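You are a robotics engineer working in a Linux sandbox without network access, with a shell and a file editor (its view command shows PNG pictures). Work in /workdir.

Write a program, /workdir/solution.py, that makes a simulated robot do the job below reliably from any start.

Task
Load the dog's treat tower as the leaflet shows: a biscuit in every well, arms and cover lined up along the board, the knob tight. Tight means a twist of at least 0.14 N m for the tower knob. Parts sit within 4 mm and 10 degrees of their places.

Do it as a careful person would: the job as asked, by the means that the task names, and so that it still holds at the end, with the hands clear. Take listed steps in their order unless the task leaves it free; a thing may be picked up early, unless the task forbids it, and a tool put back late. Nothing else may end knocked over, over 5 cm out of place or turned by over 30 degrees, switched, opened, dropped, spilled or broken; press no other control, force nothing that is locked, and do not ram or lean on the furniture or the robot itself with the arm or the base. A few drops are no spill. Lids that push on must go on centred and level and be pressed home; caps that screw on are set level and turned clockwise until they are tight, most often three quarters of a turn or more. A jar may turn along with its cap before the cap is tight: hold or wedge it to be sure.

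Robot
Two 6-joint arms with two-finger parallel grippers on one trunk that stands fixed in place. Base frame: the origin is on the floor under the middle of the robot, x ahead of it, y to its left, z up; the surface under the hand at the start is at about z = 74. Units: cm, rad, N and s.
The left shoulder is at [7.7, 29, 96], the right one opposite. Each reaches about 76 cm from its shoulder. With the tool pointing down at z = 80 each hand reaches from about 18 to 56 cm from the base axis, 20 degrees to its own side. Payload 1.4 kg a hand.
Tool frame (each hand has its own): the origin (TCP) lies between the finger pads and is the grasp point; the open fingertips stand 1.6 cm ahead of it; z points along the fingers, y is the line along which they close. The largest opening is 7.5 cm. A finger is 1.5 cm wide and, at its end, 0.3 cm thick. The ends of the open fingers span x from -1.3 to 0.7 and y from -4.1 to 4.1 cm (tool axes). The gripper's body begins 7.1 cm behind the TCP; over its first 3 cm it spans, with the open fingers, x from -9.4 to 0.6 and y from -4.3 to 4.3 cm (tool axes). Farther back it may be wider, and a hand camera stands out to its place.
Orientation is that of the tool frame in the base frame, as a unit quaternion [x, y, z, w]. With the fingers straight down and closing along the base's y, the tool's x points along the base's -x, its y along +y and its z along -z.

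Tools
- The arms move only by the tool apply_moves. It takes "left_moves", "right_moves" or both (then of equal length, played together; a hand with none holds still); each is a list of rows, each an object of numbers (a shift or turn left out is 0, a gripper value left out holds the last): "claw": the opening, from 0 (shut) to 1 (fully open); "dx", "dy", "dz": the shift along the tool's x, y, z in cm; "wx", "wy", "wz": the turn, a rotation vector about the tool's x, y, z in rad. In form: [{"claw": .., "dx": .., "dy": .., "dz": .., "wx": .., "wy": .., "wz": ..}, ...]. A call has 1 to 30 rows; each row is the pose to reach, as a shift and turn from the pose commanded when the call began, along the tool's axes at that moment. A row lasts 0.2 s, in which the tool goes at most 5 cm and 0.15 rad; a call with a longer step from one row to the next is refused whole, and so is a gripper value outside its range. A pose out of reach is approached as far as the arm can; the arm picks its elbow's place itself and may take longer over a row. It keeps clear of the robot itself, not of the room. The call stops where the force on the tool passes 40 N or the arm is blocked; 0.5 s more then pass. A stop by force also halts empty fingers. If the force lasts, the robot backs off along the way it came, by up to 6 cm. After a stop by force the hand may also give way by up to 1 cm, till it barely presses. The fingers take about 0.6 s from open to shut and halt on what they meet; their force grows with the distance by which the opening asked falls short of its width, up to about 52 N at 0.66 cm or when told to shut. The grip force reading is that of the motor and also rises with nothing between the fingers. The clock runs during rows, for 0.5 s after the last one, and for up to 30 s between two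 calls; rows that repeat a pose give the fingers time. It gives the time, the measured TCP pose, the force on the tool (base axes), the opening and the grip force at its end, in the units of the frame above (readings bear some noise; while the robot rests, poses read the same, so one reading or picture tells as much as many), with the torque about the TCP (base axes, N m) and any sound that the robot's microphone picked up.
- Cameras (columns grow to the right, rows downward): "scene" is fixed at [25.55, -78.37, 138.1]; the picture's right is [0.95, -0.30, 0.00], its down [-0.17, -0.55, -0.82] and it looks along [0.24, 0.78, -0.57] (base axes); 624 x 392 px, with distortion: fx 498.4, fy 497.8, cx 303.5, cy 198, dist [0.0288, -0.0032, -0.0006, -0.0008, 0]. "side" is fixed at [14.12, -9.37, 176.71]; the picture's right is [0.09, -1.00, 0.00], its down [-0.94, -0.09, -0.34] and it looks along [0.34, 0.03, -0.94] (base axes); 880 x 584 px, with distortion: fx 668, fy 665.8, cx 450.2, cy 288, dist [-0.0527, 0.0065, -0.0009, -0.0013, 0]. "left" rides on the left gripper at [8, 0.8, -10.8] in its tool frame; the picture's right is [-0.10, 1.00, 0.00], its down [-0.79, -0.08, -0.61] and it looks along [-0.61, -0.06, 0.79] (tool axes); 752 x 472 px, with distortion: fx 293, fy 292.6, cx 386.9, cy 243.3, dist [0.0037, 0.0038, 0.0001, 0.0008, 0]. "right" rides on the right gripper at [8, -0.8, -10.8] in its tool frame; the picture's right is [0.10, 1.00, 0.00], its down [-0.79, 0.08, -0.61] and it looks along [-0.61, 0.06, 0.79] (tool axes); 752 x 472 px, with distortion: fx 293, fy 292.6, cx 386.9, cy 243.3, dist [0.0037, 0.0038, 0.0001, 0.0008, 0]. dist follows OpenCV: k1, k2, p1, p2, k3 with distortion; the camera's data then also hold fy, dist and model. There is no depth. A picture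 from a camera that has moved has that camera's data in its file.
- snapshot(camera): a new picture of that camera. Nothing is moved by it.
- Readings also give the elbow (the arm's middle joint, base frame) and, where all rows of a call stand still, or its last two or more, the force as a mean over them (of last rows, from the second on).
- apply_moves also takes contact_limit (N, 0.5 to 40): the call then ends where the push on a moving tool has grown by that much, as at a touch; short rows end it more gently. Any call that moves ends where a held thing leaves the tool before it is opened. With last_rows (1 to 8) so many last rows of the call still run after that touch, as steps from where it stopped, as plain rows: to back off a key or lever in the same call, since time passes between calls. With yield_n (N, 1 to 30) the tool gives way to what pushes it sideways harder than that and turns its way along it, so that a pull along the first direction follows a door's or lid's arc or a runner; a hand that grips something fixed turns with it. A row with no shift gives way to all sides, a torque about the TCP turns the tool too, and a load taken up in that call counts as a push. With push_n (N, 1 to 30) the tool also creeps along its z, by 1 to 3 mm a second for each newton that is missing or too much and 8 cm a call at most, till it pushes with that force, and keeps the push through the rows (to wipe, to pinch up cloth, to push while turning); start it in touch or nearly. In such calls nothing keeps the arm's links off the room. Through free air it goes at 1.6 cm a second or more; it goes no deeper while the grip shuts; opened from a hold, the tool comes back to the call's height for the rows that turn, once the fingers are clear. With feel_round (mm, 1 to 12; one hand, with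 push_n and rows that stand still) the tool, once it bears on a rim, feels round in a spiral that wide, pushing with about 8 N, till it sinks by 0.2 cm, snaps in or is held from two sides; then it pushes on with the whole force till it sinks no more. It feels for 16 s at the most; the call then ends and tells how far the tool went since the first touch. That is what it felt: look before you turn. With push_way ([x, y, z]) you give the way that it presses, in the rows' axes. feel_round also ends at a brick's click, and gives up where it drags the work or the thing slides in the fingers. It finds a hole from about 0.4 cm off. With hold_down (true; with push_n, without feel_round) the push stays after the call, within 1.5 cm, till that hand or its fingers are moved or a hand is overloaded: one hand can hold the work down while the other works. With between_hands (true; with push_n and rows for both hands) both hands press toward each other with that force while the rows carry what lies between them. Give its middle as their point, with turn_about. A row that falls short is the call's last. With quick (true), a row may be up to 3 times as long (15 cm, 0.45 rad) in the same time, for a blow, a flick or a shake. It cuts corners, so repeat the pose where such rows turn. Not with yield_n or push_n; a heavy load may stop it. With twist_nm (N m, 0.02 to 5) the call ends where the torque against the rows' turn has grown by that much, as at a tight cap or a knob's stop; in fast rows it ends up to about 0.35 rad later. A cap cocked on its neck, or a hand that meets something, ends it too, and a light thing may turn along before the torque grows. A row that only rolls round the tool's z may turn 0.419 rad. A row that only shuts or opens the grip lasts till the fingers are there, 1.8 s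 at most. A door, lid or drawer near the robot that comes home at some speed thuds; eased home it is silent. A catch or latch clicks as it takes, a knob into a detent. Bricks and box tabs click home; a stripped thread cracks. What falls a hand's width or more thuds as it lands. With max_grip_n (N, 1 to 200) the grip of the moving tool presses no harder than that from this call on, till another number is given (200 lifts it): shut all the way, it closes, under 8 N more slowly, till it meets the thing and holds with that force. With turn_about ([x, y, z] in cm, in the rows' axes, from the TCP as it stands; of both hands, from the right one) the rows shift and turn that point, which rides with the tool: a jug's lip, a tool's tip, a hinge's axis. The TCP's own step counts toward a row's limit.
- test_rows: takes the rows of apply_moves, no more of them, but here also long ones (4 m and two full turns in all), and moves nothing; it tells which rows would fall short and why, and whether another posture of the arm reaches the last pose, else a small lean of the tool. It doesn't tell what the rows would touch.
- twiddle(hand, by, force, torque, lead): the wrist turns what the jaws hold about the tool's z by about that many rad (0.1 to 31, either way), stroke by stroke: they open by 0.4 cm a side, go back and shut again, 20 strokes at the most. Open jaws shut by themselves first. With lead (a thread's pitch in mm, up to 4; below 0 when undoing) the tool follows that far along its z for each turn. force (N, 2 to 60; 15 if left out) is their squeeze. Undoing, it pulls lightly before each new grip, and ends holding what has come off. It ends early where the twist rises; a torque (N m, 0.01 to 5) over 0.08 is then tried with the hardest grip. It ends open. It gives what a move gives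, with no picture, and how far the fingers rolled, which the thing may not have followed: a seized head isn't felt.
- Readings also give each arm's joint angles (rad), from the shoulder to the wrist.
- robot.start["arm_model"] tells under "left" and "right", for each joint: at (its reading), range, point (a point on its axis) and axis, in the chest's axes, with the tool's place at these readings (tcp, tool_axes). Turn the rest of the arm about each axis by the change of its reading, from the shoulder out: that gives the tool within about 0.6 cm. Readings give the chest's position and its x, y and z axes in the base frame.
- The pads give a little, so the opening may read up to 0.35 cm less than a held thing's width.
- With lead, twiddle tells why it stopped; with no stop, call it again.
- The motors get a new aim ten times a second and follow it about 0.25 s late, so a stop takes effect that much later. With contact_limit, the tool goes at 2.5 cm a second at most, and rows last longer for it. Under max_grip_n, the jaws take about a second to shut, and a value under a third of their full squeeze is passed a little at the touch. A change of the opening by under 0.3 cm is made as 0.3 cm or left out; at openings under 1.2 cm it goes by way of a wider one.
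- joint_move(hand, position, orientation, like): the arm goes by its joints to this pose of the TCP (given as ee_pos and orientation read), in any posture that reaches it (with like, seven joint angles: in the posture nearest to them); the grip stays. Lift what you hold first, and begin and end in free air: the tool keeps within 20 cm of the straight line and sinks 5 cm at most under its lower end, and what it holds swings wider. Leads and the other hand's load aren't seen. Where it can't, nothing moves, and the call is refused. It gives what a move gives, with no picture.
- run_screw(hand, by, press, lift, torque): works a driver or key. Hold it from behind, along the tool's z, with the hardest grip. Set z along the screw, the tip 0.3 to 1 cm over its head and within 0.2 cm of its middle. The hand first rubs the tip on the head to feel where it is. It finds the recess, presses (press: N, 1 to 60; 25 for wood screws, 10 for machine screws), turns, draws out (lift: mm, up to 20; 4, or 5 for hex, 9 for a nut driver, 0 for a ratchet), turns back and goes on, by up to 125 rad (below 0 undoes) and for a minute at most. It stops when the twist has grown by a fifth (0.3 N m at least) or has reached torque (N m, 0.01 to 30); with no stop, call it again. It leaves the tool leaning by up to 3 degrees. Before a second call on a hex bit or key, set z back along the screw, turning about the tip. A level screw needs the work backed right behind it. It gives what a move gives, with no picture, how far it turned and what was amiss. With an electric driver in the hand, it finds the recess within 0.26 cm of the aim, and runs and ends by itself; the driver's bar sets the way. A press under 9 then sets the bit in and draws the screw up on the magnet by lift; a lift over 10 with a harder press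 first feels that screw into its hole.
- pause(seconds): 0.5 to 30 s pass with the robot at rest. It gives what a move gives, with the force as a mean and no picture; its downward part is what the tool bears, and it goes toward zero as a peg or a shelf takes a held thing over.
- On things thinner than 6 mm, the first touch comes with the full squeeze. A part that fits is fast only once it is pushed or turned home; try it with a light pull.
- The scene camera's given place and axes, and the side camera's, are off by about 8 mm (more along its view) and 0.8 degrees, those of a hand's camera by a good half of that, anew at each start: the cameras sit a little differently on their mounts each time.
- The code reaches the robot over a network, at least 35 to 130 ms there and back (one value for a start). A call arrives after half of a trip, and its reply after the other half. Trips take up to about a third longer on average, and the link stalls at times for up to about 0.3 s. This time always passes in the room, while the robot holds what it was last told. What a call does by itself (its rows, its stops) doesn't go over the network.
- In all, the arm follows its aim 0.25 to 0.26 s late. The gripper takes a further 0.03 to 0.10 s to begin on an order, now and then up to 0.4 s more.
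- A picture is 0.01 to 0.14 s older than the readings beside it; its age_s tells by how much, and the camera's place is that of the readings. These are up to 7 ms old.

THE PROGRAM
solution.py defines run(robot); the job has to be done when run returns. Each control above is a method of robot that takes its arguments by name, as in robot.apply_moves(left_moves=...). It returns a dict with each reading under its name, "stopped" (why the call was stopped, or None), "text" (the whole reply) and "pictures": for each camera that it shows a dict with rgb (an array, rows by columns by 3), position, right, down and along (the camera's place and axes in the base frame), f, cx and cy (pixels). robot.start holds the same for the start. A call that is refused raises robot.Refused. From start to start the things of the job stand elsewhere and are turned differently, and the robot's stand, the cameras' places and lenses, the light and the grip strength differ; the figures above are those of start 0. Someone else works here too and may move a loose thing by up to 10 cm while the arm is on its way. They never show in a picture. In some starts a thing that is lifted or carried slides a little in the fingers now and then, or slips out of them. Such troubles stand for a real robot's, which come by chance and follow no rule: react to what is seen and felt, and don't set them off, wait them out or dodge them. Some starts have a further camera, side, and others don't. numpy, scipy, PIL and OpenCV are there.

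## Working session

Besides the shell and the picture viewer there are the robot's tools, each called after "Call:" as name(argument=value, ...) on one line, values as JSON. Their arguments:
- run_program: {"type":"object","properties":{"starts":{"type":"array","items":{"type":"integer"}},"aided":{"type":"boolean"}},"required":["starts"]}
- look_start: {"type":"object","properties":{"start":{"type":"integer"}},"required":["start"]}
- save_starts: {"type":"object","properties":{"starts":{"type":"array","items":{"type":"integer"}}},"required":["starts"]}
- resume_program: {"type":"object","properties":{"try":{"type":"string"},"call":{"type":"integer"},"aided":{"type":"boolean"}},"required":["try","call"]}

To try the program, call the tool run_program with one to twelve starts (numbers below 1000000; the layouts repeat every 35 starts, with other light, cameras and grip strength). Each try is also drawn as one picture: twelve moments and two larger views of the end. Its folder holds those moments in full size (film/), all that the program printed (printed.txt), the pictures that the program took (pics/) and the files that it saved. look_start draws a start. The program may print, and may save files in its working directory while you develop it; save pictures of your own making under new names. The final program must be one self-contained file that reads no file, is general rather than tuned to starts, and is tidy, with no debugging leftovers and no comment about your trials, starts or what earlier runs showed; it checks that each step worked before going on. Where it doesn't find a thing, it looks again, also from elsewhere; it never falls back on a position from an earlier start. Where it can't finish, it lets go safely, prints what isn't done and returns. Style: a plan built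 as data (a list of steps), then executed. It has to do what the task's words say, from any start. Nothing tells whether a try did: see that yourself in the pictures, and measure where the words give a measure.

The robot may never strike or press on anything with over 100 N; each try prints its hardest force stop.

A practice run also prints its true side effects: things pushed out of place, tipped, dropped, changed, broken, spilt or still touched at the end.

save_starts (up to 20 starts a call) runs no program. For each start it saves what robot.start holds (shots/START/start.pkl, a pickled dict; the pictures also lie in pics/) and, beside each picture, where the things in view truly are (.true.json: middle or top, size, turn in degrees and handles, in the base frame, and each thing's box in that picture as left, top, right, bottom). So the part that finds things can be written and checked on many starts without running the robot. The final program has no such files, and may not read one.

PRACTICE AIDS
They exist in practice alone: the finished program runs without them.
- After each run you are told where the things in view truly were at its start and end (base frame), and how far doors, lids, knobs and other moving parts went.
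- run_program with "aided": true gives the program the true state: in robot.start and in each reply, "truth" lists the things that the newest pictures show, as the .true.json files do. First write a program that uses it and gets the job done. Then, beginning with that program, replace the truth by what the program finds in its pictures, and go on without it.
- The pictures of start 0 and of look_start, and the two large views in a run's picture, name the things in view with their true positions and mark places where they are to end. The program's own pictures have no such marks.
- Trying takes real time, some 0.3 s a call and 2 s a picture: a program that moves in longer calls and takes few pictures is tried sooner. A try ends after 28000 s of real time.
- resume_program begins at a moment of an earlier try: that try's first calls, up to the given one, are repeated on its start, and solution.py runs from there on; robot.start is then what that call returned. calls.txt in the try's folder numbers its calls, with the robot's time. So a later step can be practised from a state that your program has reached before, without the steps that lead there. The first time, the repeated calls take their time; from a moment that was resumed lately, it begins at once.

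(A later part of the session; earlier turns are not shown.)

Call:
run_program(starts=[36,37,39,40,46,47,50,51,52,53,55,56], aided=true)

```text
start 36: the program ran to its end; ended at 1567 s after 893 calls; force stops 0; side effects: none; picture: runs/067_start36/film.png
truly, at the start (base frame, cm): treat tower board middle [57.0, 5.7, 80.4], turned -84.0 degrees; blue swivel arm middle [52.8, -14.4, 75.2], turned -2.0 degrees; dog biscuit middle [53.0, 45.4, 74.7], turned -179.0 degrees; dog biscuit middle [32.5, 4.3, 74.7], turned 160.0 degrees; yellow swivel arm middle [55.0, 35.5, 75.2], turned 0.0 degrees; dog biscuit middle [42.0, 24.9, 74.7], turned 59.0 degrees; dog biscuit middle [31.3, -12.1, 74.7], turned -57.0 degrees; green swivel arm middle [57.3, -30.9, 75.2], turned 23.0 degrees; dog biscuit middle [24.8, 16.5, 74.7], turned -38.0 degrees; dog biscuit middle [38.0, 17.2, 74.7], turned -43.0 degrees; white swivel cover middle [56.0, 25.9, 74.7], turned -4.0 degrees; tower knob middle [36.3, -5.3, 75.2], turned 54.0 degrees
truly, at the end (base frame, cm): treat tower board middle [57.0, 5.7, 80.4], turned -84.0 degrees; blue swivel arm middle [57.0, 5.7, 78.4], turned 96.0 degrees; dog biscuit middle [57.9, -1.2, 80.9], turned 166.0 degrees; dog biscuit middle [56.3, 12.3, 83.4], turned -154.0 degrees; yellow swivel arm middle [57.0, 5.8, 80.8], turned -84.0 degrees; dog biscuit middle [56.2, 12.5, 78.5], turned -26.0 degrees; dog biscuit middle [56.2, 12.6, 80.9], turned -5.0 degrees; green swivel arm middle [57.0, 5.8, 83.2], turned 96.0 degrees; dog biscuit middle [57.9, -1.1, 83.4], turned 22.0 degrees; dog biscuit middle [57.5, -1.0, 78.5], turned -52.0 degrees; white swivel cover middle [57.0, 5.8, 85.1], turned -83.0 degrees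; tower knob middle [57.0, 5.7, 87.1], turned -20.0 degrees; scrap tray middle [48.0, -47.2, 75.1], turned -90.0 degrees; thumb nut middle [48.5, -65.0, 86.0], turned -90.0 degrees; stove fan head middle [46.7, -65.0, 83.0], turned -90.0 degrees; new module middle [48.5, -65.0, 80.5], turned -90.0 degrees
The treat tower is loaded.

start 37: the program ran to its end; ended at 1449 s after 808 calls; force stops 0; side effects: none; picture: runs/067_start37/film.png
truly, at the start (base frame, cm): treat tower board middle [59.6, -14.7, 80.4], turned 89.0 degrees; blue swivel arm middle [56.3, -36.1, 75.2], turned -9.0 degrees; dog biscuit middle [35.3, -2.2, 74.7], turned -146.0 degrees; dog biscuit middle [37.6, -8.0, 74.7], turned 109.0 degrees; yellow swivel arm middle [68.7, 20.4, 75.2], turned 10.0 degrees; dog biscuit middle [42.7, -35.2, 74.7], turned 23.0 degrees; dog biscuit middle [44.8, -12.5, 74.7], turned 173.0 degrees; green swivel arm middle [43.6, -48.9, 75.2], turned 178.0 degrees; dog biscuit middle [42.7, -27.9, 74.7], turned -142.0 degrees; dog biscuit middle [41.4, 14.5, 74.7], turned -58.0 degrees; white swivel cover middle [56.8, 8.4, 74.7], turned -15.0 degrees; tower knob middle [70.1, -40.1, 75.2], turned -5.0 degrees; scrap tray middle [48.0, -67.2, 75.1], turned -90.0 degrees; thumb nut middle [48.5, -85.0, 86.0], turned -90.0 degrees
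truly, at the end (base frame, cm): treat tower board middle [59.7, -14.7, 80.4], turned 89.0 degrees; blue swivel arm middle [59.7, -14.7, 78.4], turned 90.0 degrees; dog biscuit middle [59.5, -21.6, 80.9], turned -167.0 degrees; dog biscuit middle [59.8, -8.1, 83.4], turned 97.0 degrees; yellow swivel arm middle [59.6, -14.7, 80.8], turned 89.0 degrees; dog biscuit middle [59.6, -7.9, 78.5], turned 4.0 degrees; dog biscuit middle [59.7, -8.0, 80.9], turned 161.0 degrees; green swivel arm middle [59.7, -14.7, 83.2], turned -91.0 degrees; dog biscuit middle [59.5, -21.6, 78.5], turned -142.0 degrees; dog biscuit middle [59.4, -21.6, 83.4], turned -101.0 degrees; white swivel cover middle [59.6, -14.7, 85.1], turned 93.0 degrees; tower knob middle [59.7, -14.7, 87.1], turned -36.0 degrees; scrap tray middle [48.0, -67.2, 75.1], turned -90.0 degrees
The treat tower is loaded.

start 39: the program ran to its end; ended at 1520 s after 858 calls; force stops 0; side effects: none; picture: runs/067_start39/film.png
truly, at the start (base frame, cm): treat tower board middle [55.4, -1.2, 80.4], turned -89.0 degrees; blue swivel arm middle [56.9, -22.4, 75.2], turned -10.0 degrees; dog biscuit middle [32.4, 7.3, 74.7], turned 15.0 degrees; dog biscuit middle [35.7, 0.0, 74.7], turned -93.0 degrees; yellow swivel arm middle [48.8, 36.0, 75.2], turned -18.0 degrees; dog biscuit middle [38.7, 25.3, 74.7], turned 174.0 degrees; dog biscuit middle [29.8, 13.1, 74.7], turned 17.0 degrees; green swivel arm middle [54.7, -37.0, 75.2], turned 153.0 degrees; dog biscuit middle [39.6, -17.5, 74.7], turned 169.0 degrees; dog biscuit middle [30.5, -0.4, 74.7], turned -12.0 degrees; white swivel cover middle [54.3, 22.9, 74.7], turned 6.0 degrees; tower knob middle [40.9, -6.7, 75.2],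 turned -24.0 degrees
truly, at the end (base frame, cm): treat tower board middle [55.4, -1.2, 80.4], turned -89.0 degrees; blue swivel arm middle [55.5, -1.2, 78.4], turned 91.0 degrees; dog biscuit middle [55.3, 5.7, 83.4], turned 57.0 degrees; dog biscuit middle [55.2, 5.8, 80.9], turned -171.0 degrees; yellow swivel arm middle [55.4, -1.2, 80.8], turned -88.0 degrees; dog biscuit middle [55.3, 5.7, 78.5], turned 88.0 degrees; dog biscuit middle [55.6, -8.1, 78.5], turned -41.0 degrees; green swivel arm middle [55.5, -1.2, 83.2], turned -89.0 degrees; dog biscuit middle [55.5, -8.1, 80.9], turned 150.0 degrees; dog biscuit middle [55.6, -7.9, 83.4], turned -84.0 degrees; white swivel cover middle [55.5, -1.2, 85.1], turned -89.0 degrees; tower knob middle [55.4, -1.2, 87.1], turned -96.0 degrees; scrap tray middle [48.0, -52.2, 75.1], turned -90.0 degrees; thumb nut middle [48.5, -70.0, 86.0], turned -90.0 degrees; stove fan head middle [46.7, -70.0, 83.0], turned -90.0 degrees; new module middle [48.5, -70.0, 80.5], turned -90.0 degrees
The treat tower is loaded.

start 40: the program ran to its end; ended at 1640 s after 956 calls; force stops 0; side effects: none; picture: runs/067_start40/film.png
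truly, at the start (base frame, cm): treat tower board middle [55.5, -7.0, 80.4], turned -85.0 degrees; blue swivel arm middle [53.1, -27.5, 75.2], turned 7.0 degrees; dog biscuit middle [51.8, 33.5, 74.7], turned 168.0 degrees; dog biscuit middle [68.8, 13.7, 74.7], turned 98.0 degrees; yellow swivel arm middle [32.5, 24.4, 75.2], turned -18.0 degrees; dog biscuit middle [35.4, -20.1, 74.7], turned 140.0 degrees; dog biscuit middle [39.8, -14.4, 74.7], turned -27.0 degrees; green swivel arm middle [53.9, -37.0, 75.2], turned 2.0 degrees; dog biscuit middle [29.2, 3.0, 74.7], turned 71.0 degrees; dog biscuit middle [39.2, -32.7, 74.7], turned 48.0 degrees; white swivel cover middle [54.1, 14.6, 74.7], turned 4.0 degrees; tower knob middle [39.4, -8.0, 75.2], turned 107.0 degrees; scrap tray middle [48.0, -57.2, 75.1], turned -90.0 degrees
truly, at the end (base frame, cm): treat tower board middle [55.5, -7.0, 80.4], turned -86.0 degrees; blue swivel arm middle [55.5, -7.1, 78.4], turned 96.0 degrees; dog biscuit middle [54.6, -0.2, 78.5], turned 93.0 degrees; dog biscuit middle [54.9, -0.1, 80.9], turned 54.0 degrees; yellow swivel arm middle [55.5, -7.1, 80.8], turned -85.0 degrees; dog biscuit middle [55.9, -14.0, 78.5], turned 145.0 degrees; dog biscuit middle [56.3, -13.9, 83.4], turned -52.0 degrees; green swivel arm middle [55.5, -7.0, 83.2], turned 96.0 degrees; white swivel cover middle [55.5, -7.0, 85.1], turned -84.0 degrees; tower knob middle [55.5, -7.0, 87.1], turned 141.0 degrees; scrap tray middle [48.0, -57.2, 75.1], turned -90.0 degrees; thumb nut middle [48.5, -75.0, 86.0], turned -90.0 degrees
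yellow arm onto the post: the left hand fell short
yellow arm onto the post: the left hand fell short
green arm onto the post: stopped in row 6 (right hand): the held thing left the tool; the commanded pose is now the measured one
The treat tower is loaded.

start 46: the program ran to its end; ended at 1464 s after 857 calls; force stops 0; side effects: none; picture: runs/067_start46/film.png
truly, at the start (base frame, cm): treat tower board middle [61.5, 1.6, 80.4], turned -94.0 degrees; blue swivel arm middle [67.4, -20.7, 75.2], turned 10.0 degrees; dog biscuit middle [48.3, 9.3, 74.7], turned -43.0 degrees; dog biscuit middle [35.7, 23.7, 74.7], turned -20.0 degrees; yellow swivel arm middle [48.6, 36.8, 75.2], turned -2.0 degrees; dog biscuit middle [39.1, -16.0, 74.7], turned -159.0 degrees; dog biscuit middle [33.9, 14.4, 74.7], turned 75.0 degrees; green swivel arm middle [62.5, -34.2, 75.2], turned -10.0 degrees; dog biscuit middle [47.2, -0.3, 74.7], turned 90.0 degrees; dog biscuit middle [48.8, -22.3, 74.7], turned 53.0 degrees; white swivel cover middle [60.0, 23.1, 74.7], turned -6.0 degrees; tower knob middle [41.3, -9.7, 75.2], turned 30.0 degrees; scrap tray middle [53.0, -52.2, 75.1], turned -90.0 degrees; thumb nut middle [53.5, -70.0, 86.0], turned -90.0 degrees; stove fan head middle [51.7, -70.0, 83.0], turned -90.0 degrees; new module middle [53.5, -70.0, 80.5], turned -90.0 degrees
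truly, at the end (base frame, cm): treat tower board middle [61.6, 1.6, 80.4], turned -94.0 degrees; blue swivel arm middle [61.6, 1.6, 78.4], turned 85.0 degrees; dog biscuit middle [62.0, 8.4, 83.4], turned -87.0 degrees; dog biscuit middle [60.9, -5.3, 83.4], turned -58.0 degrees; yellow swivel arm middle [61.6, 1.6, 80.8], turned -92.0 degrees; dog biscuit middle [62.2, 8.3, 78.5], turned 147.0 degrees; dog biscuit middle [61.9, 8.4, 80.9], turned 3.0 degrees; green swivel arm middle [61.6, 1.6, 83.2], turned 86.0 degrees; dog biscuit middle [61.3, -5.1, 80.9], turned 98.0 degrees; dog biscuit middle [60.9, -5.2, 78.5], turned 48.0 degrees; white swivel cover middle [61.6, 1.6, 85.1], turned -92.0 degrees; tower knob middle [61.6, 1.6, 87.1], turned 102.0 degrees; scrap tray middle [53.0, -52.2, 75.1], turned -90.0 degrees; thumb nut middle [53.5, -70.0, 86.0], turned -90.0 degrees; stove fan head middle [51.7, -70.0, 83.0], turned -90.0 degrees; new module middle [53.5, -70.0, 80.5], turned -90.0 degrees
cover onto the post: stopped in row 6 (left hand): the held thing left the tool; the commanded pose is now the measured one
The treat tower is loaded.

start 47: the program ran to its end; ended at 1481 s after 864 calls; force stops 0; side effects: none; picture: runs/067_start47/film.png
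truly, at the start (base frame, cm): treat tower board middle [64.0, -3.9, 80.4], turned -91.0 degrees; blue swivel arm middle [60.0, -26.5, 75.2], turned 0.0 degrees; dog biscuit middle [42.7, 16.4, 74.7], turned -151.0 degrees; dog biscuit middle [46.2, -23.0, 74.7], turned -107.0 degrees; yellow swivel arm middle [59.6, 32.4, 75.2], turned 133.0 degrees; dog biscuit middle [41.7, -1.5, 74.7], turned -142.0 degrees; dog biscuit middle [50.6, 3.4, 74.7], turned 126.0 degrees; green swivel arm middle [49.1, -38.9, 75.2], turned -19.0 degrees; dog biscuit middle [38.2, -26.0, 74.7], turned -57.0 degrees; dog biscuit middle [50.0, 9.2, 74.7], turned -180.0 degrees; white swivel cover middle [58.3, 18.4, 74.7], turned 2.0 degrees; tower knob middle [48.4, -6.7, 75.2], turned -167.0 degrees
truly, at the end (base frame, cm): treat tower board middle [64.0, -4.0, 80.4], turned -91.0 degrees; blue swivel arm middle [64.0, -4.0, 78.4], turned 89.0 degrees; dog biscuit middle [64.1, 2.9, 78.5], turned 179.0 degrees; yellow swivel arm middle [64.0, -3.9, 80.8], turned 90.0 degrees; dog biscuit middle [64.1, -10.7, 80.9], turned -133.0 degrees; dog biscuit middle [63.9, 3.0, 80.9], turned 96.0 degrees; green swivel arm middle [64.0, -4.0, 83.2], turned 89.0 degrees; dog biscuit middle [64.1, 2.9, 83.4], turned -17.0 degrees; dog biscuit middle [63.9, -10.9, 83.4], turned -172.0 degrees; white swivel cover middle [64.0, -4.0, 85.1], turned -89.0 degrees; tower knob middle [64.0, -4.0, 87.1], turned -163.0 degrees; scrap tray middle [53.0, -57.2, 75.1], turned -90.0 degrees
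The treat tower is loaded.

start 50: the program ran to its end; ended at 1332 s after 774 calls; force stops 0; side effects: none; picture: runs/067_start50/film.png
truly, at the start (base frame, cm): treat tower board middle [59.5, 3.5, 80.4], turned 82.0 degrees; blue swivel arm middle [64.8, -18.5, 75.2], turned -1.0 degrees; dog biscuit middle [31.3, 25.1, 74.7], turned 35.0 degrees; dog biscuit middle [37.5, -14.5, 74.7], turned -7.0 degrees; yellow swivel arm middle [35.8, 34.2, 75.2], turned 7.0 degrees; dog biscuit middle [35.0, -0.2, 74.7], turned -168.0 degrees; dog biscuit middle [44.2, -13.7, 74.7], turned -116.0 degrees; green swivel arm middle [55.2, -32.6, 75.2], turned -161.0 degrees; dog biscuit middle [44.0, 5.9, 74.7], turned -18.0 degrees; dog biscuit middle [33.1, 14.2, 74.7], turned -49.0 degrees; white swivel cover middle [61.4, 40.1, 74.7], turned -51.0 degrees; tower knob middle [26.2, -6.6, 75.2], turned -92.0 degrees; scrap tray middle [48.0, -47.2, 75.1], turned -90.0 degrees
truly, at the end (base frame, cm): treat tower board middle [59.5, 3.5, 80.4], turned 82.0 degrees; blue swivel arm middle [59.5, 3.4, 78.4], turned 81.0 degrees; dog biscuit middle [60.4, 10.2, 83.4], turned -69.0 degrees; dog biscuit middle [58.2, -3.2, 78.5], turned -17.0 degrees; yellow swivel arm middle [59.5, 3.4, 80.8], turned -97.0 degrees; dog biscuit middle [58.6, -3.3, 83.4], turned -116.0 degrees; green swivel arm middle [59.5, 3.5, 83.2], turned -98.0 degrees; dog biscuit middle [58.4, -3.2, 80.9], turned -104.0 degrees; white swivel cover middle [59.4, 3.5, 85.1], turned -97.0 degrees; tower knob middle [59.5, 3.5, 87.1], turned -57.0 degrees; scrap tray middle [48.0, -47.2, 75.1], turned -90.0 degrees; thumb nut middle [48.5, -65.0, 86.0], turned -90.0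 degrees; stove fan head middle [46.7, -65.0, 83.0], turned -90.0 degrees; new module middle [48.5, -65.0, 80.5], turned -90.0 degrees; stove fan foot middle [48.5, -65.0, 80.1], turned -90.0 degrees
knob onto the stud: the knob has been moved
The treat tower is loaded.

start 51: the program ran to its end; ended at 1610 s after 977 calls; force stops 0; side effects: none; picture: runs/067_start51/film.png
truly, at the start (base frame, cm): treat tower board middle [61.8, -11.1, 80.4], turned -88.0 degrees; blue swivel arm middle [59.9, -31.5, 75.2], turned 1.0 degrees; dog biscuit middle [37.2, -25.7, 74.7], turned -161.0 degrees; dog biscuit middle [33.2, 2.9, 74.7], turned -139.0 degrees; yellow swivel arm middle [53.4, 29.3, 75.2], turned 101.0 degrees; dog biscuit middle [40.9, 4.1, 74.7], turned -61.0 degrees; dog biscuit middle [41.9, -4.7, 74.7], turned 6.0 degrees; green swivel arm middle [48.8, -44.5, 75.2], turned 18.0 degrees; dog biscuit middle [46.7, -13.0, 74.7], turned 104.0 degrees; dog biscuit middle [44.8, -22.4, 74.7], turned -144.0 degrees; white swivel cover middle [58.7, 12.5, 74.7], turned 0.0 degrees; tower knob middle [28.7, -7.9, 75.2], turned -131.0 degrees
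truly, at the end (base frame, cm): treat tower board middle [61.6, -11.3, 80.4], turned -89.0 degrees; blue swivel arm middle [61.6, -11.3, 78.4], turned 91.0 degrees; dog biscuit middle [61.2, -4.5, 83.4], turned 168.0 degrees; dog biscuit middle [61.1, -18.0, 83.4], turned 169.0 degrees; yellow swivel arm middle [61.6, -11.3, 80.8], turned 90.0 degrees; dog biscuit middle [61.1, -4.4, 78.5], turned -70.0 degrees; dog biscuit middle [61.3, -18.2, 78.5], turned -24.0 degrees; green swivel arm middle [61.6, -11.3, 83.2], turned 90.0 degrees; dog biscuit middle [61.2, -4.6, 80.9], turned 124.0 degrees; white swivel cover middle [61.6, -11.3, 85.1], turned -90.0 degrees; tower knob middle [61.6, -11.3, 87.1], turned 113.0 degrees; scrap tray middle [53.0, -62.2, 75.1], turned -90.0 degrees
cover onto the post: the left hand doesn't reach that far
knob onto the stud: the right hand doesn't reach that far
The treat tower is loaded.

start 52: the program ran to its end; ended at 1506 s after 881 calls; force stops 0; side effects: none; picture: runs/067_start52/film.png
truly, at the start (base frame, cm): treat tower board middle [59.3, 1.8, 80.4], turned -82.0 degrees; blue swivel arm middle [55.9, -20.4, 75.2], turned 9.0 degrees; dog biscuit middle [43.2, -3.8, 74.7], turned 30.0 degrees; dog biscuit middle [24.2, -8.6, 74.7], turned 126.0 degrees; yellow swivel arm middle [29.4, 17.3, 75.2], turned 69.0 degrees; dog biscuit middle [32.6, -2.4, 74.7], turned -165.0 degrees; dog biscuit middle [52.5, -31.3, 74.7], turned -35.0 degrees; green swivel arm middle [66.9, -33.3, 75.2], turned -13.0 degrees; dog biscuit middle [37.7, -8.9, 74.7], turned 3.0 degrees; dog biscuit middle [40.4, -19.3, 74.7], turned -33.0 degrees; white swivel cover middle [49.9, 34.1, 74.7], turned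 113.0 degrees; tower knob middle [34.5, -27.1, 75.2], turned -118.0 degrees; scrap tray middle [48.0, -52.2, 75.1], turned -90.0 degrees; thumb nut middle [48.5, -70.0, 86.0], turned -90.0 degrees; stove fan head middle [46.7, -70.0, 83.0], turned -90.0 degrees
truly, at the end (base frame, cm): treat tower board middle [59.1, 1.8, 80.4], turned -84.0 degrees; blue swivel arm middle [59.2, 1.8, 78.4], turned 95.0 degrees; dog biscuit middle [58.2, 8.6, 80.9], turned -33.0 degrees; dog biscuit middle [59.9, -4.9, 83.4], turned 29.0 degrees; yellow swivel arm middle [59.1, 1.9, 80.8], turned 97.0 degrees; dog biscuit middle [60.0, -5.0, 80.9], turned 147.0 degrees; dog biscuit middle [59.8, -4.9, 78.5], turned -28.0 degrees; green swivel arm middle [59.2, 1.8, 83.2], turned 98.0 degrees; dog biscuit middle [58.1, 8.6, 83.4], turned -59.0 degrees; dog biscuit middle [58.5, 8.6, 78.5], turned -18.0 degrees; white swivel cover middle [59.2, 1.8, 85.1], turned 98.0 degrees; tower knob middle [59.1, 1.8, 87.1], turned -161.0 degrees; scrap tray middle [48.0, -52.2, 75.1], turned -90.0 degrees; thumb nut middle [48.5, -70.0, 86.0], turned -90.0 degrees; stove fan head middle [46.7, -70.0, 83.0], turned -90.0 degrees; new module middle [48.5, -70.0, 80.5], turned -90.0 degrees
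knob onto the stud: the knob has been moved
knob tight: the parts had turned with the knob
The treat tower is loaded.

start 53: the program ran to its end; ended at 1411 s after 821 calls; force stops 0; side effects: none; picture: runs/067_start53/film.png
truly, at the start (base frame, cm): treat tower board middle [61.9, -4.1, 80.4], turned -92.0 degrees; blue swivel arm middle [57.9, -25.1, 75.2], turned -12.0 degrees; dog biscuit middle [38.0, 4.0, 74.7], turned 127.0 degrees; dog biscuit middle [40.9, 13.8, 74.7], turned -24.0 degrees; yellow swivel arm middle [72.4, 33.9, 75.2], turned -28.0 degrees; dog biscuit middle [48.8, 5.7, 74.7], turned 86.0 degrees; dog biscuit middle [38.8, -24.1, 74.7], turned -70.0 degrees; green swivel arm middle [64.0, -39.2, 75.2], turned 157.0 degrees; dog biscuit middle [43.6, 1.3, 74.7], turned 89.0 degrees; dog biscuit middle [45.9, -5.4, 74.7], turned -72.0 degrees; white swivel cover middle [61.6, 17.9, 74.7], turned -8.0 degrees; tower knob middle [45.0, -14.8, 75.2], turned -10.0 degrees
truly, at the end (base frame, cm): treat tower board middle [61.7, -4.3, 80.4], turned -92.0 degrees; blue swivel arm middle [61.7, -4.3, 78.4], turned 89.0 degrees; dog biscuit middle [61.9, 2.4, 80.9], turned -164.0 degrees; yellow swivel arm middle [61.7, -4.3, 80.8], turned -91.0 degrees; dog biscuit middle [62.1, 2.4, 83.4], turned 132.0 degrees; dog biscuit middle [61.5, -11.2, 78.5], turned -98.0 degrees; green swivel arm middle [61.7, -4.3, 83.2], turned -93.0 degrees; dog biscuit middle [61.5, -11.0, 83.4], turned 29.0 degrees; dog biscuit middle [61.9, 2.4, 78.5], turned -94.0 degrees; white swivel cover middle [61.7, -4.3, 85.1], turned -91.0 degrees; tower knob middle [61.7, -4.3, 87.1], turned -56.0 degrees; scrap tray middle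 [53.0, -57.2, 75.1], turned -90.0 degrees
second biscuit into the blue arm: the biscuit isn't where it was
The treat tower is loaded.

start 55: the program ran to its end; ended at 1451 s after 820 calls; force stops 0; side effects: none; picture: runs/067_start55/film.png
truly, at the start (base frame, cm): treat tower board middle [58.4, -6.7, 80.4], turned -84.0 degrees; blue swivel arm middle [56.4, -27.7, 75.2], turned -1.0 degrees; dog biscuit middle [49.2, 29.3, 74.7], turned -142.0 degrees; dog biscuit middle [38.2, 26.6, 74.7], turned 66.0 degrees; yellow swivel arm middle [64.4, 27.8, 75.2], turned -178.0 degrees; dog biscuit middle [44.3, -12.2, 74.7], turned 179.0 degrees; dog biscuit middle [37.9, -2.7, 74.7], turned -102.0 degrees; green swivel arm middle [56.7, -40.7, 75.2], turned 142.0 degrees; dog biscuit middle [33.9, 9.1, 74.7], turned -104.0 degrees; dog biscuit middle [31.9, -25.2, 74.7], turned -125.0 degrees; white swivel cover middle [51.0, 15.0, 74.7], turned 0.0 degrees; tower knob middle [39.9, -22.7, 75.2], turned -96.0 degrees
truly, at the end (base frame, cm): treat tower board middle [58.5, -6.8, 80.4], turned -85.0 degrees; blue swivel arm middle [58.6, -6.8, 78.4], turned 95.0 degrees; dog biscuit middle [57.9, 0.1, 78.5], turned 154.0 degrees; dog biscuit middle [57.8, 0.2, 80.9], turned 3.0 degrees; yellow swivel arm middle [58.5, -6.7, 80.8], turned 96.0 degrees; dog biscuit middle [59.4, -13.5, 78.5], turned -177.0 degrees; dog biscuit middle [58.0, 0.1, 83.4], turned -146.0 degrees; green swivel arm middle [58.6, -6.8, 83.2], turned -84.0 degrees; dog biscuit middle [59.2, -13.4, 80.9], turned -149.0 degrees; dog biscuit middle [59.1, -13.4, 83.4], turned 149.0 degrees; white swivel cover middle [58.5, -6.8, 85.1], turned -82.0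 degrees; tower knob middle [58.5, -6.8, 87.1], turned -104.0 degrees; scrap tray middle [48.0, -57.2, 75.1], turned -90.0 degrees
The treat tower is loaded.

start 56: the program ran to its end; ended at 1482 s after 881 calls; force stops 0; side effects: none; picture: runs/067_start56/film.png
truly, at the start (base frame, cm): treat tower board middle [63.4, -7.8, 80.4], turned -84.0 degrees; blue swivel arm middle [57.4, -30.6, 75.2], turned -3.0 degrees; dog biscuit middle [42.9, -7.7, 74.7], turned -11.0 degrees; dog biscuit middle [48.3, -11.3, 74.7], turned -166.0 degrees; yellow swivel arm middle [58.0, 23.4, 75.2], turned -174.0 degrees; dog biscuit middle [48.6, 1.0, 74.7], turned 123.0 degrees; dog biscuit middle [32.2, 7.8, 74.7], turned -70.0 degrees; green swivel arm middle [59.9, -43.4, 75.2], turned 164.0 degrees; dog biscuit middle [43.0, -19.8, 74.7], turned -94.0 degrees; dog biscuit middle [41.9, 8.5, 74.7], turned -162.0 degrees; white swivel cover middle [57.4, 14.0, 74.7], turned -1.0 degrees; tower knob middle [34.9, -31.9, 75.2], turned -13.0 degrees
truly, at the end (base frame, cm): treat tower board middle [63.4, -7.8, 80.4], turned -84.0 degrees; blue swivel arm middle [63.4, -7.8, 78.4], turned 95.0 degrees; dog biscuit middle [62.5, -1.0, 83.4], turned 15.0 degrees; dog biscuit middle [62.7, -1.0, 78.5], turned -161.0 degrees; yellow swivel arm middle [63.4, -7.8, 80.8], turned 97.0 degrees; dog biscuit middle [64.2, -14.5, 80.9], turned 120.0 degrees; dog biscuit middle [63.8, -14.5, 78.5], turned -111.0 degrees; green swivel arm middle [63.4, -7.8, 83.2], turned -84.0 degrees; dog biscuit middle [64.0, -14.5, 83.4], turned -99.0 degrees; dog biscuit middle [62.3, -1.1, 80.9], turned -144.0 degrees; white swivel cover middle [63.4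, -7.8, 85.1], turned -87.0 degrees; tower knob middle [63.4, -7.8, 87.1], turned 67.0 degrees; scrap tray middle [53.0, -62.2, 75.1], turned -90.0 degrees
knob onto the stud: the knob has been moved
The treat tower is loaded.
```

```bash
cd /workdir && rm -rf src_old10 && cp -r src src_old10 && for d in runs/067_*; do echo "== $d"; grep -E "TROUBLE|STOP|SHORT|SITS NOT|crash|drag|set_down|SOUND" $d/log.txt | cut -c1-420; done; python dev/t82.py 067
```

```text
== runs/067_start36
== runs/067_start37
 116   226  set_down
 397   725 SHORT apply_moves 1  right_wrist_torque: [0.02, 0.01, 0.01] right_finger_gap: 5.12 right_grip_force: 0.1 right_joint angles: [0.407, 0.846, 0.0, 1.063, 0.744, 2.168, 0.878] right_elbow: [26.01, -21.4, 113.49] right hand out of reach, approached as far as the arm can: row 1 (row 1: the arm can't take that pose from this posture; short by 0.0 cm and 0.052 rad) right joints allow a turn about the tool's z of:
== runs/067_start39
== runs/067_start40
 113   215 SHORT apply_moves 19  2.1] left_wrist_torque: [0.01, 0.05, -0.07] left_finger_gap: 6.04 left_grip_force: 0.1 left_joint angles: [0.168, -0.286, 0.0, 2.815, -0.079, 1.454, -0.14] left_elbow: [0.58, 30.91, 121.3] left hand out of reach, approached as far as the arm can: row 16 (row 16: the arm would meet the robot's body; short by 0.5 cm and 0.0 rad) right_ee_pos: [32.01, -36.07, 100.1] right_orientation: [0
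 113   215 TROUBLE the left hand fell short
 118   222 SHORT apply_moves 9  16.8] left_wrist_torque: [0.81, 2.43, 0.0] left_finger_gap: 6.04 left_grip_force: 0.1 left_joint angles: [0.15, -0.258, 0.0, 2.834, -0.096, 1.443, -0.155] left_elbow: [1.29, 30.71, 121.51] left hand out of reach, approached as far as the arm can: row 1 (row 1: the arm would meet the robot's body; short by 2.0 cm and 0.07 rad) right_ee_pos: [32.01, -36.07, 100.1] right_orientation: [0.0
 118   222 TROUBLE the left hand fell short
 129   244  set_down
 273   493 STOP stopped in row 6 (right hand): the held thing left the tool; the commanded pose is now the measured one
 273   493 TROUBLE stopped in row 6 (right hand): the held thing left the tool; the commanded pose is now the measured one
 422   737   SITS NOT cover 0.3 [-0.04 -0.07 -0.06] [-1.6, 2.0, 1.1]
 429   750   SITS NOT cover 0.3 [ 0.15 -0.19  0.13] [-2.2, 1.9, 2.1]
== runs/067_start46
 328   580 STOP stopped in row 6 (left hand): the held thing left the tool; the commanded pose is now the measured one
 328   580 TROUBLE stopped in row 6 (left hand): the held thing left the tool; the commanded pose is now the measured one
== runs/067_start47
== runs/067_start50
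 378   655 TROUBLE the knob has been moved
== runs/067_start51
 114   211  set_down
 340   586 TROUBLE the left hand doesn't reach that far
 476   808   SITS NOT knob 0.0 [ 0.1   0.   -0.11] [-0.3, -2.0, 4.7]
 514   859   SITS NOT knob 0.0 [ 0.14 -0.01 -0.18] [-5.9, -2.5, 2.0]
 552   910   SITS NOT knob 0.0 [-0.06  0.29  0.12] [-3.7, -1.2, 2.6]
 553   912 TROUBLE the right hand doesn't reach that far
== runs/067_start52
 406   711 TROUBLE the knob has been moved
 867  1481 TROUBLE the parts had turned with the knob
== runs/067_start53
  90   178 TROUBLE the biscuit isn't where it was
 330   598   SITS NOT cover 0.3 [ 0.03  0.04 -0.08] [-6.9, 5.6, 2.2]
 338   612   SITS NOT cover 0.3 [ 0.07 -0.04 -0.02] [-2.8, 2.9, 1.2]
 357   641   SITS NOT cover 0.3 [-0.17 -0.03  0.02] [0.9, -0.4, 1.3]
== runs/067_start55
== runs/067_start56
 389   668 TROUBLE the knob has been moved
067_start36 [0.07 0.1  0.15 0.23 0.19 0.35] [0.1  0.22 0.1  0.37 0.16 0.23] [0.1  0.22 0.16 0.37 0.16 0.23] [0.1  0.22 0.1  0.3  0.26 0.23]
067_start37 [0.   0.14 0.1  0.08 0.04 0.11] [0.2  0.14 0.02 0.08 0.13 0.27] [0.14 0.14 0.14 0.14 0.13 0.21] [0.22 0.1  0.1  0.1  0.21 0.2 ]
067_start39 [0.14 0.08 0.25 0.17 0.06 0.1 ] [0.11 0.11 0.21 0.17 0.02 0.13] [0.11 0.11 0.21 0.17 0.08 0.13] [0.13 0.1  0.21 0.17 0.13 0.1 ]
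067_start40 [0.03 0.14 0.31 0.12 0.06 0.24] [0.23 0.34 0.26 0.18 0.06 0.16] [0.23 0.34 0.23 0.13 0.06 0.16] [0.23 0.34 0.23 0.13 0.06 0.16]
067_start46 [0.07 0.07 0.06 0.1  0.08 0.23] [0.07 0.13 0.06 0.11 0.08 0.23] [0.07 0.13 0.04 0.19 0.18 0.23] [0.07 0.11 0.06 0.11 0.08 0.25]
067_start47 [0.1  0.18 0.1  0.18 0.11 0.11] [0.2  0.21 0.2  0.22 0.1  0.1 ] [0.2  0.21 0.2  0.22 0.14 0.14] [0.1  0.21 0.14 0.1  0.1  0.1 ]
067_start50 [0.26 0.33 0.26 0.08 0.08 0.15] [0.18 0.29 0.37 0.06 0.08 0.15] [0.18 0.29 0.28 0.09 0.08 0.15] [0.26 0.29 0.31 0.09 0.08 0.06]
067_start51 [0.12 0.21 0.08 0.02 0.3  0.2 ] [0.21 0.1  0.1  0.12 0.28 0.22] [0.47 0.45 0.3  0.42 0.28 0.43] [0.39 0.43 0.41 0.4  0.4  0.51]
067_start52 [0.09 0.08 0.14 0.19 0.19 0.13] [0.17 0.06 0.16 0.17 0.16 0.26] [0.17 0.06 0.16 0.17 0.37 0.14] [0.11 0.07 0.09 0.17 0.17 0.25]
067_start53 [0.1  0.14 0.13 0.1  0.11 0.04] [0.02 0.13 0.1  0.1  0.11 0.06] [0.13 0.1  0.1  0.1  0.11 0.11] [0.13 0.13 0.13 0.15 0.1  0.18]
067_start55 [0.11 0.21 0.09 0.14 0.03 0.11] [0.11 0.21 0.14 0.06 0.12 0.22] [0.17 0.22 0.04 0.04 0.18 0.2 ] [0.17 0.22 0.14 0.06 0.18 0.27]
067_start56 [0.09 0.14 0.36 0.07 0.29 0.13] [0.11 0.21 0.31 0.06 0.19 0.13] [0.11 0.21 0.31 0.06 0.19 0.13] [0.11 0.21 0.28 0.06 0.19 0.13]
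rms [0.16 0.18 0.21 0.21] >0.4 [0 0 4 3] of 72
mean [0.   0.04 0.01 0.05 0.01 0.07 0.01 0.08] step rms [0.06 0.09 0.05 0.1  0.05 0.07] first [0.1  0.12]
```

```bash
cd /workdir && awk '/STEP set_knob/,/STEP tighten/' runs/067_start51/log.txt | cut -c1-200 | sed -E 's/ d\[[^]]*\]//; s/ [0-9.]+s$//'; awk '/STEP thread yellow/,/STEP line_up/' runs/067_start40/log.txt | cut -c1-160 | head -16; sed -n 111,124p runs/067_start40/calls.txt | cut -c1-260; grep -B3 -A3 SHORT runs/067_start37/log.txt | cut -c1-170
```

```text
 429   739 STEP set_knob
 429   739  take knob right tilt 45 [28.87 -7.51 74.  ]
 432   748  look 105 r knob 0.90/45
 434   750  look 106 r knob 0.78/42
 438   755   gap 3.91 52.0
 440   762  look 107 r board 0.87/28 knob 0.89/32 est[-0.38  0.29 16.82] true[-0.39  0.31 16.8 ] yaw -40.3/66 tilt 1.0/0
 442   764  look 108 r board 0.82/31 knob 0.87/32 est[-0.13 -0.01 15.13] true[-0.1  0.1 15.1] yaw -40.3/66 tilt 0.8/0
 450   774  look 109 r board 0.86/32 knob 0.82/31 est[ 0.12 -0.07 14.17] true[ 0.1  0.1 14.1] yaw -40.0/65 tilt 2.5/2
 457   782  look 110 r board 0.84/33 knob 0.83/32 est[-0.01 -0.08 14.1 ] true[ 0.  0. 14.] yaw -40.1/65 tilt 2.2/2
 460   785  look 111 r board 0.85/33 knob 0.81/32 est[ 0.05 -0.04 14.34] true[ 0.   0.1 14.3] yaw -41.1/64 tilt 4.2/2
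 467   793  look 112 r board 0.88/33 knob 0.79/32 est[-0.07  0.03 14.45] true[-0.09  0.2  14.4 ] yaw -41.1/64 tilt 3.0/1
 474   802  look 113 r board 0.87/33 knob 0.81/31 est[ 0.03  0.1  14.41] true[ 0.01  0.2  14.3 ] yaw -41.3/63 tilt 2.9/1
 476   808  look 114 r board 0.86/34 knob 0.80/33 est[ 0.03 -0.   13.96] true[ 0.   0.  13.8] yaw -41.1/63 tilt 3.7/0
 476   808   SITS NOT knob 0.0 [ 0.1   0.   -0.11] [-0.3, -2.0, 4.7]
 484   819  look 115 r board 0.85/35 knob 0.82/33 est[ 0.16  0.01 14.32] true[ 0.1 -0.  14.3] yaw -40.9/64 tilt 3.0/2
 491   827  look 116 r board 0.86/34 knob 0.81/33 est[ 0.24  0.02 14.35] true[ 0.2  -0.01 14.3 ] yaw -40.9/63 tilt 3.1/1
 498   836  look 117 r board 0.86/35 knob 0.82/33 est[-0.   -0.06 14.35] true[-0.  -0.1 14.2] yaw -41.8/63 tilt 3.4/2
 505   844  look 118 r board 0.86/34 knob 0.81/33 est[ 0.16 -0.06 14.4 ] true[ 0.2  -0.11 14.3 ] yaw -42.1/62 tilt 3.3/1
 512   852  look 119 r board 0.85/34 knob 0.80/33 est[ 0.09 -0.16 14.28] true[ 0.09 -0.2  14.2 ] yaw -41.9/63 tilt 1.9/2
 514   859  look 120 r board 0.88/34 knob 0.76/34 est[ 0.07 -0.05 13.89] true[ 0.   0.  13.8] yaw -42.1/62 tilt 2.5/0
 514   859   SITS NOT knob 0.0 [ 0.14 -0.01 -0.18] [-5.9, -2.5, 2.0]
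 522   869  look 121 r board 0.88/34 knob 0.75/34 est[ 0.07  0.07 14.36] true[ 0.   0.1 14.3] yaw -40.7/64 tilt 3.1/1
 529   878  look 122 r board 0.90/34 knob 0.76/33 est[-0.08  0.21 14.73] true[-0.09  0.2  14.6 ] yaw -41.2/63 tilt 3.1/1
 536   886  look 123 r board 0.91/34 knob 0.73/34 est[-0.12  0.29 14.59] true[-0.09  0.3  14.5 ] yaw -40.4/64 tilt 3.5/1
 543   894  look 124 r board 0.89/34 knob 0.75/34 est[-0.2   0.15 14.63] true[-0.2   0.11 14.5 ] yaw -42.2/62 tilt 3.3/1
 550   903  look 125 r board 0.91/35 knob 0.75/34 est[-0.11  0.2  14.58] true[-0.09  0.2  14.5 ] yaw -40.8/63 tilt 3.9/2
 552   910  look 126 r board 0.91/36 knob 0.75/34 est[ 0.11  0.33 14.2 ] true[ 0.11  0.3  14.1 ] yaw -40.4/64 tilt 3.6/1
 552   910   SITS NOT knob 0.0 [-0.06  0.29  0.12] [-3.7, -1.2, 2.6]
 553   912 TROUBLE the right hand doesn't reach that far
 555   917  look 127 r board 0.72/285 knob 0.76/35 est[-0.02  0.17 16.33] true[ 0.   0.1 16.3] yaw -78.8/24 tilt 4.4/4
 560   923  look 128 r board 0.76/24 knob 0.76/34 est[-0.14  0.19 15.19] true[-0.1  0.1 15.1] yaw -79.8/23 tilt 1.3/0
 562   924  look 129 r board 0.74/23 knob 0.76/34 est[ 0.03 -0.07 14.71] true[ 0.1 -0.1 14.7] yaw -79.8/23 tilt 0.2/1
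 564   931  look 130 r board 0.74/297 knob 0.76/34 est[-0.03  0.04 13.93] true[ 0.   0.  13.8] yaw -79.7/23 tilt 0.4/0
 564   931   SITS knob 0.0 [-0.04 -0.03 -0.14] [-3.6, -1.3, 3.7]
 566   932  look 131 r board 0.73/306 knob 0.77/43 est[-0.02  0.02 13.92] true[ 0.   0.  13.9] yaw -79.8/23 tilt 0.5/0
 566   932   SITS knob 0.0 [-0.01 -0.03 -0.15] [-1.7, -0.6, -0.1]
 568   935 STEP tighten
 111   206 STEP thread yellow arm
 111   206  take yellow arm left tilt 40 [32.23 23.94 74.  ]
 113   215 SHORT apply_moves 19  2.1] left_wrist_torque: [0.01, 0.05, -0.07] left_finger_gap: 6.04 left_grip_force: 0.1 left_joint angles: [0.168, -0.286, 0.0, 
 113   215 TROUBLE the left hand fell short
 113   215   gap 6.04 0.1
 113   215  take yellow arm left tilt 40 [32.23 23.94 74.  ]
 117   221  look 25 l d[-0.1  0.1 -0.1 -0.2 -0.2  0. ] yello 0.68/124 0.1s
 118   222 SHORT apply_moves 9  16.8] left_wrist_torque: [0.81, 2.43, 0.0] left_finger_gap: 6.04 left_grip_force: 0.1 left_joint angles: [0.15, -0.258, 0.0, 2.8
 118   222 TROUBLE the left hand fell short
 118   222   gap 6.04 0.1
 118   222  take yellow arm left tilt 15 [32.04 23.98 74.  ]
 122   235  look 26 l d[ 0.1  0.1 -0.  -0.2 -0.2  0.2] yello 0.71/130 0.1s
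 124   237  look 27 l d[ 0.   0.   0.2  0.2 -0.3  0.1] yello 0.64/129 0.1s
 129   244   gap 3.96 48.5
 129   244  set_down
 132   258  look 28 l d[ 0.   0.5 -0.   0.6  0.  -0. ] 0.1s
111 205.8 s snapshot
112 211.0 s apply_moves
113 214.8 s apply_moves
114 217.1 s apply_moves
115 217.8 s joint_move
116 220.9 s apply_moves
117 220.9 s snapshot
118 221.9 s apply_moves
119 229.4 s apply_moves
120 230.2 s joint_move
121 234.6 s apply_moves
122 234.7 s snapshot
123 237.2 s apply_moves
124 237.3 s snapshot
 394   716  look 99 r d[-0.  -0.  -0.1  0.   0.1  0. ] board 0.73/271 knob 0.91/31 est[-0.01 -0.02 14.47] true[-0.1 -0.  14.4] yaw 59.1/54 tilt 0.8/1 0.1s
 396   722  look 100 r d[ 0.1 -0.2  0.1  0.3 -0.4 -0. ] board 0.73/284 knob 0.94/31 est[ 0.08  0.07 14.  ] true[ 0.   0.  13.8] yaw 59.1/56 tilt 1.7/0 0.1s
 396   722   SITS knob 0.0 [-0.07  0.03 -0.07] [-4.7, -3.0, 3.2]
 397   725 SHORT apply_moves 1  right_wrist_torque: [0.02, 0.01, 0.01] right_finger_gap: 5.12 right_grip_force: 0.1 right_joint angles: [0.407, 0.846, 0.0, 1.063, 0.744, 
 398   725  look 101 r d[-0.  -0.  -0.1  0.   0.  -0. ] board 0.74/281 knob 0.85/41 est[ 0.07  0.07 14.  ] true[ 0.   0.  13.8] yaw 58.7/55 tilt 1.7/0 0.2s
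 398   725   SITS knob 0.0 [-0.06  0.03 -0.08] [-0.7, -0.5, -0.3]
 400   728 STEP tighten
```

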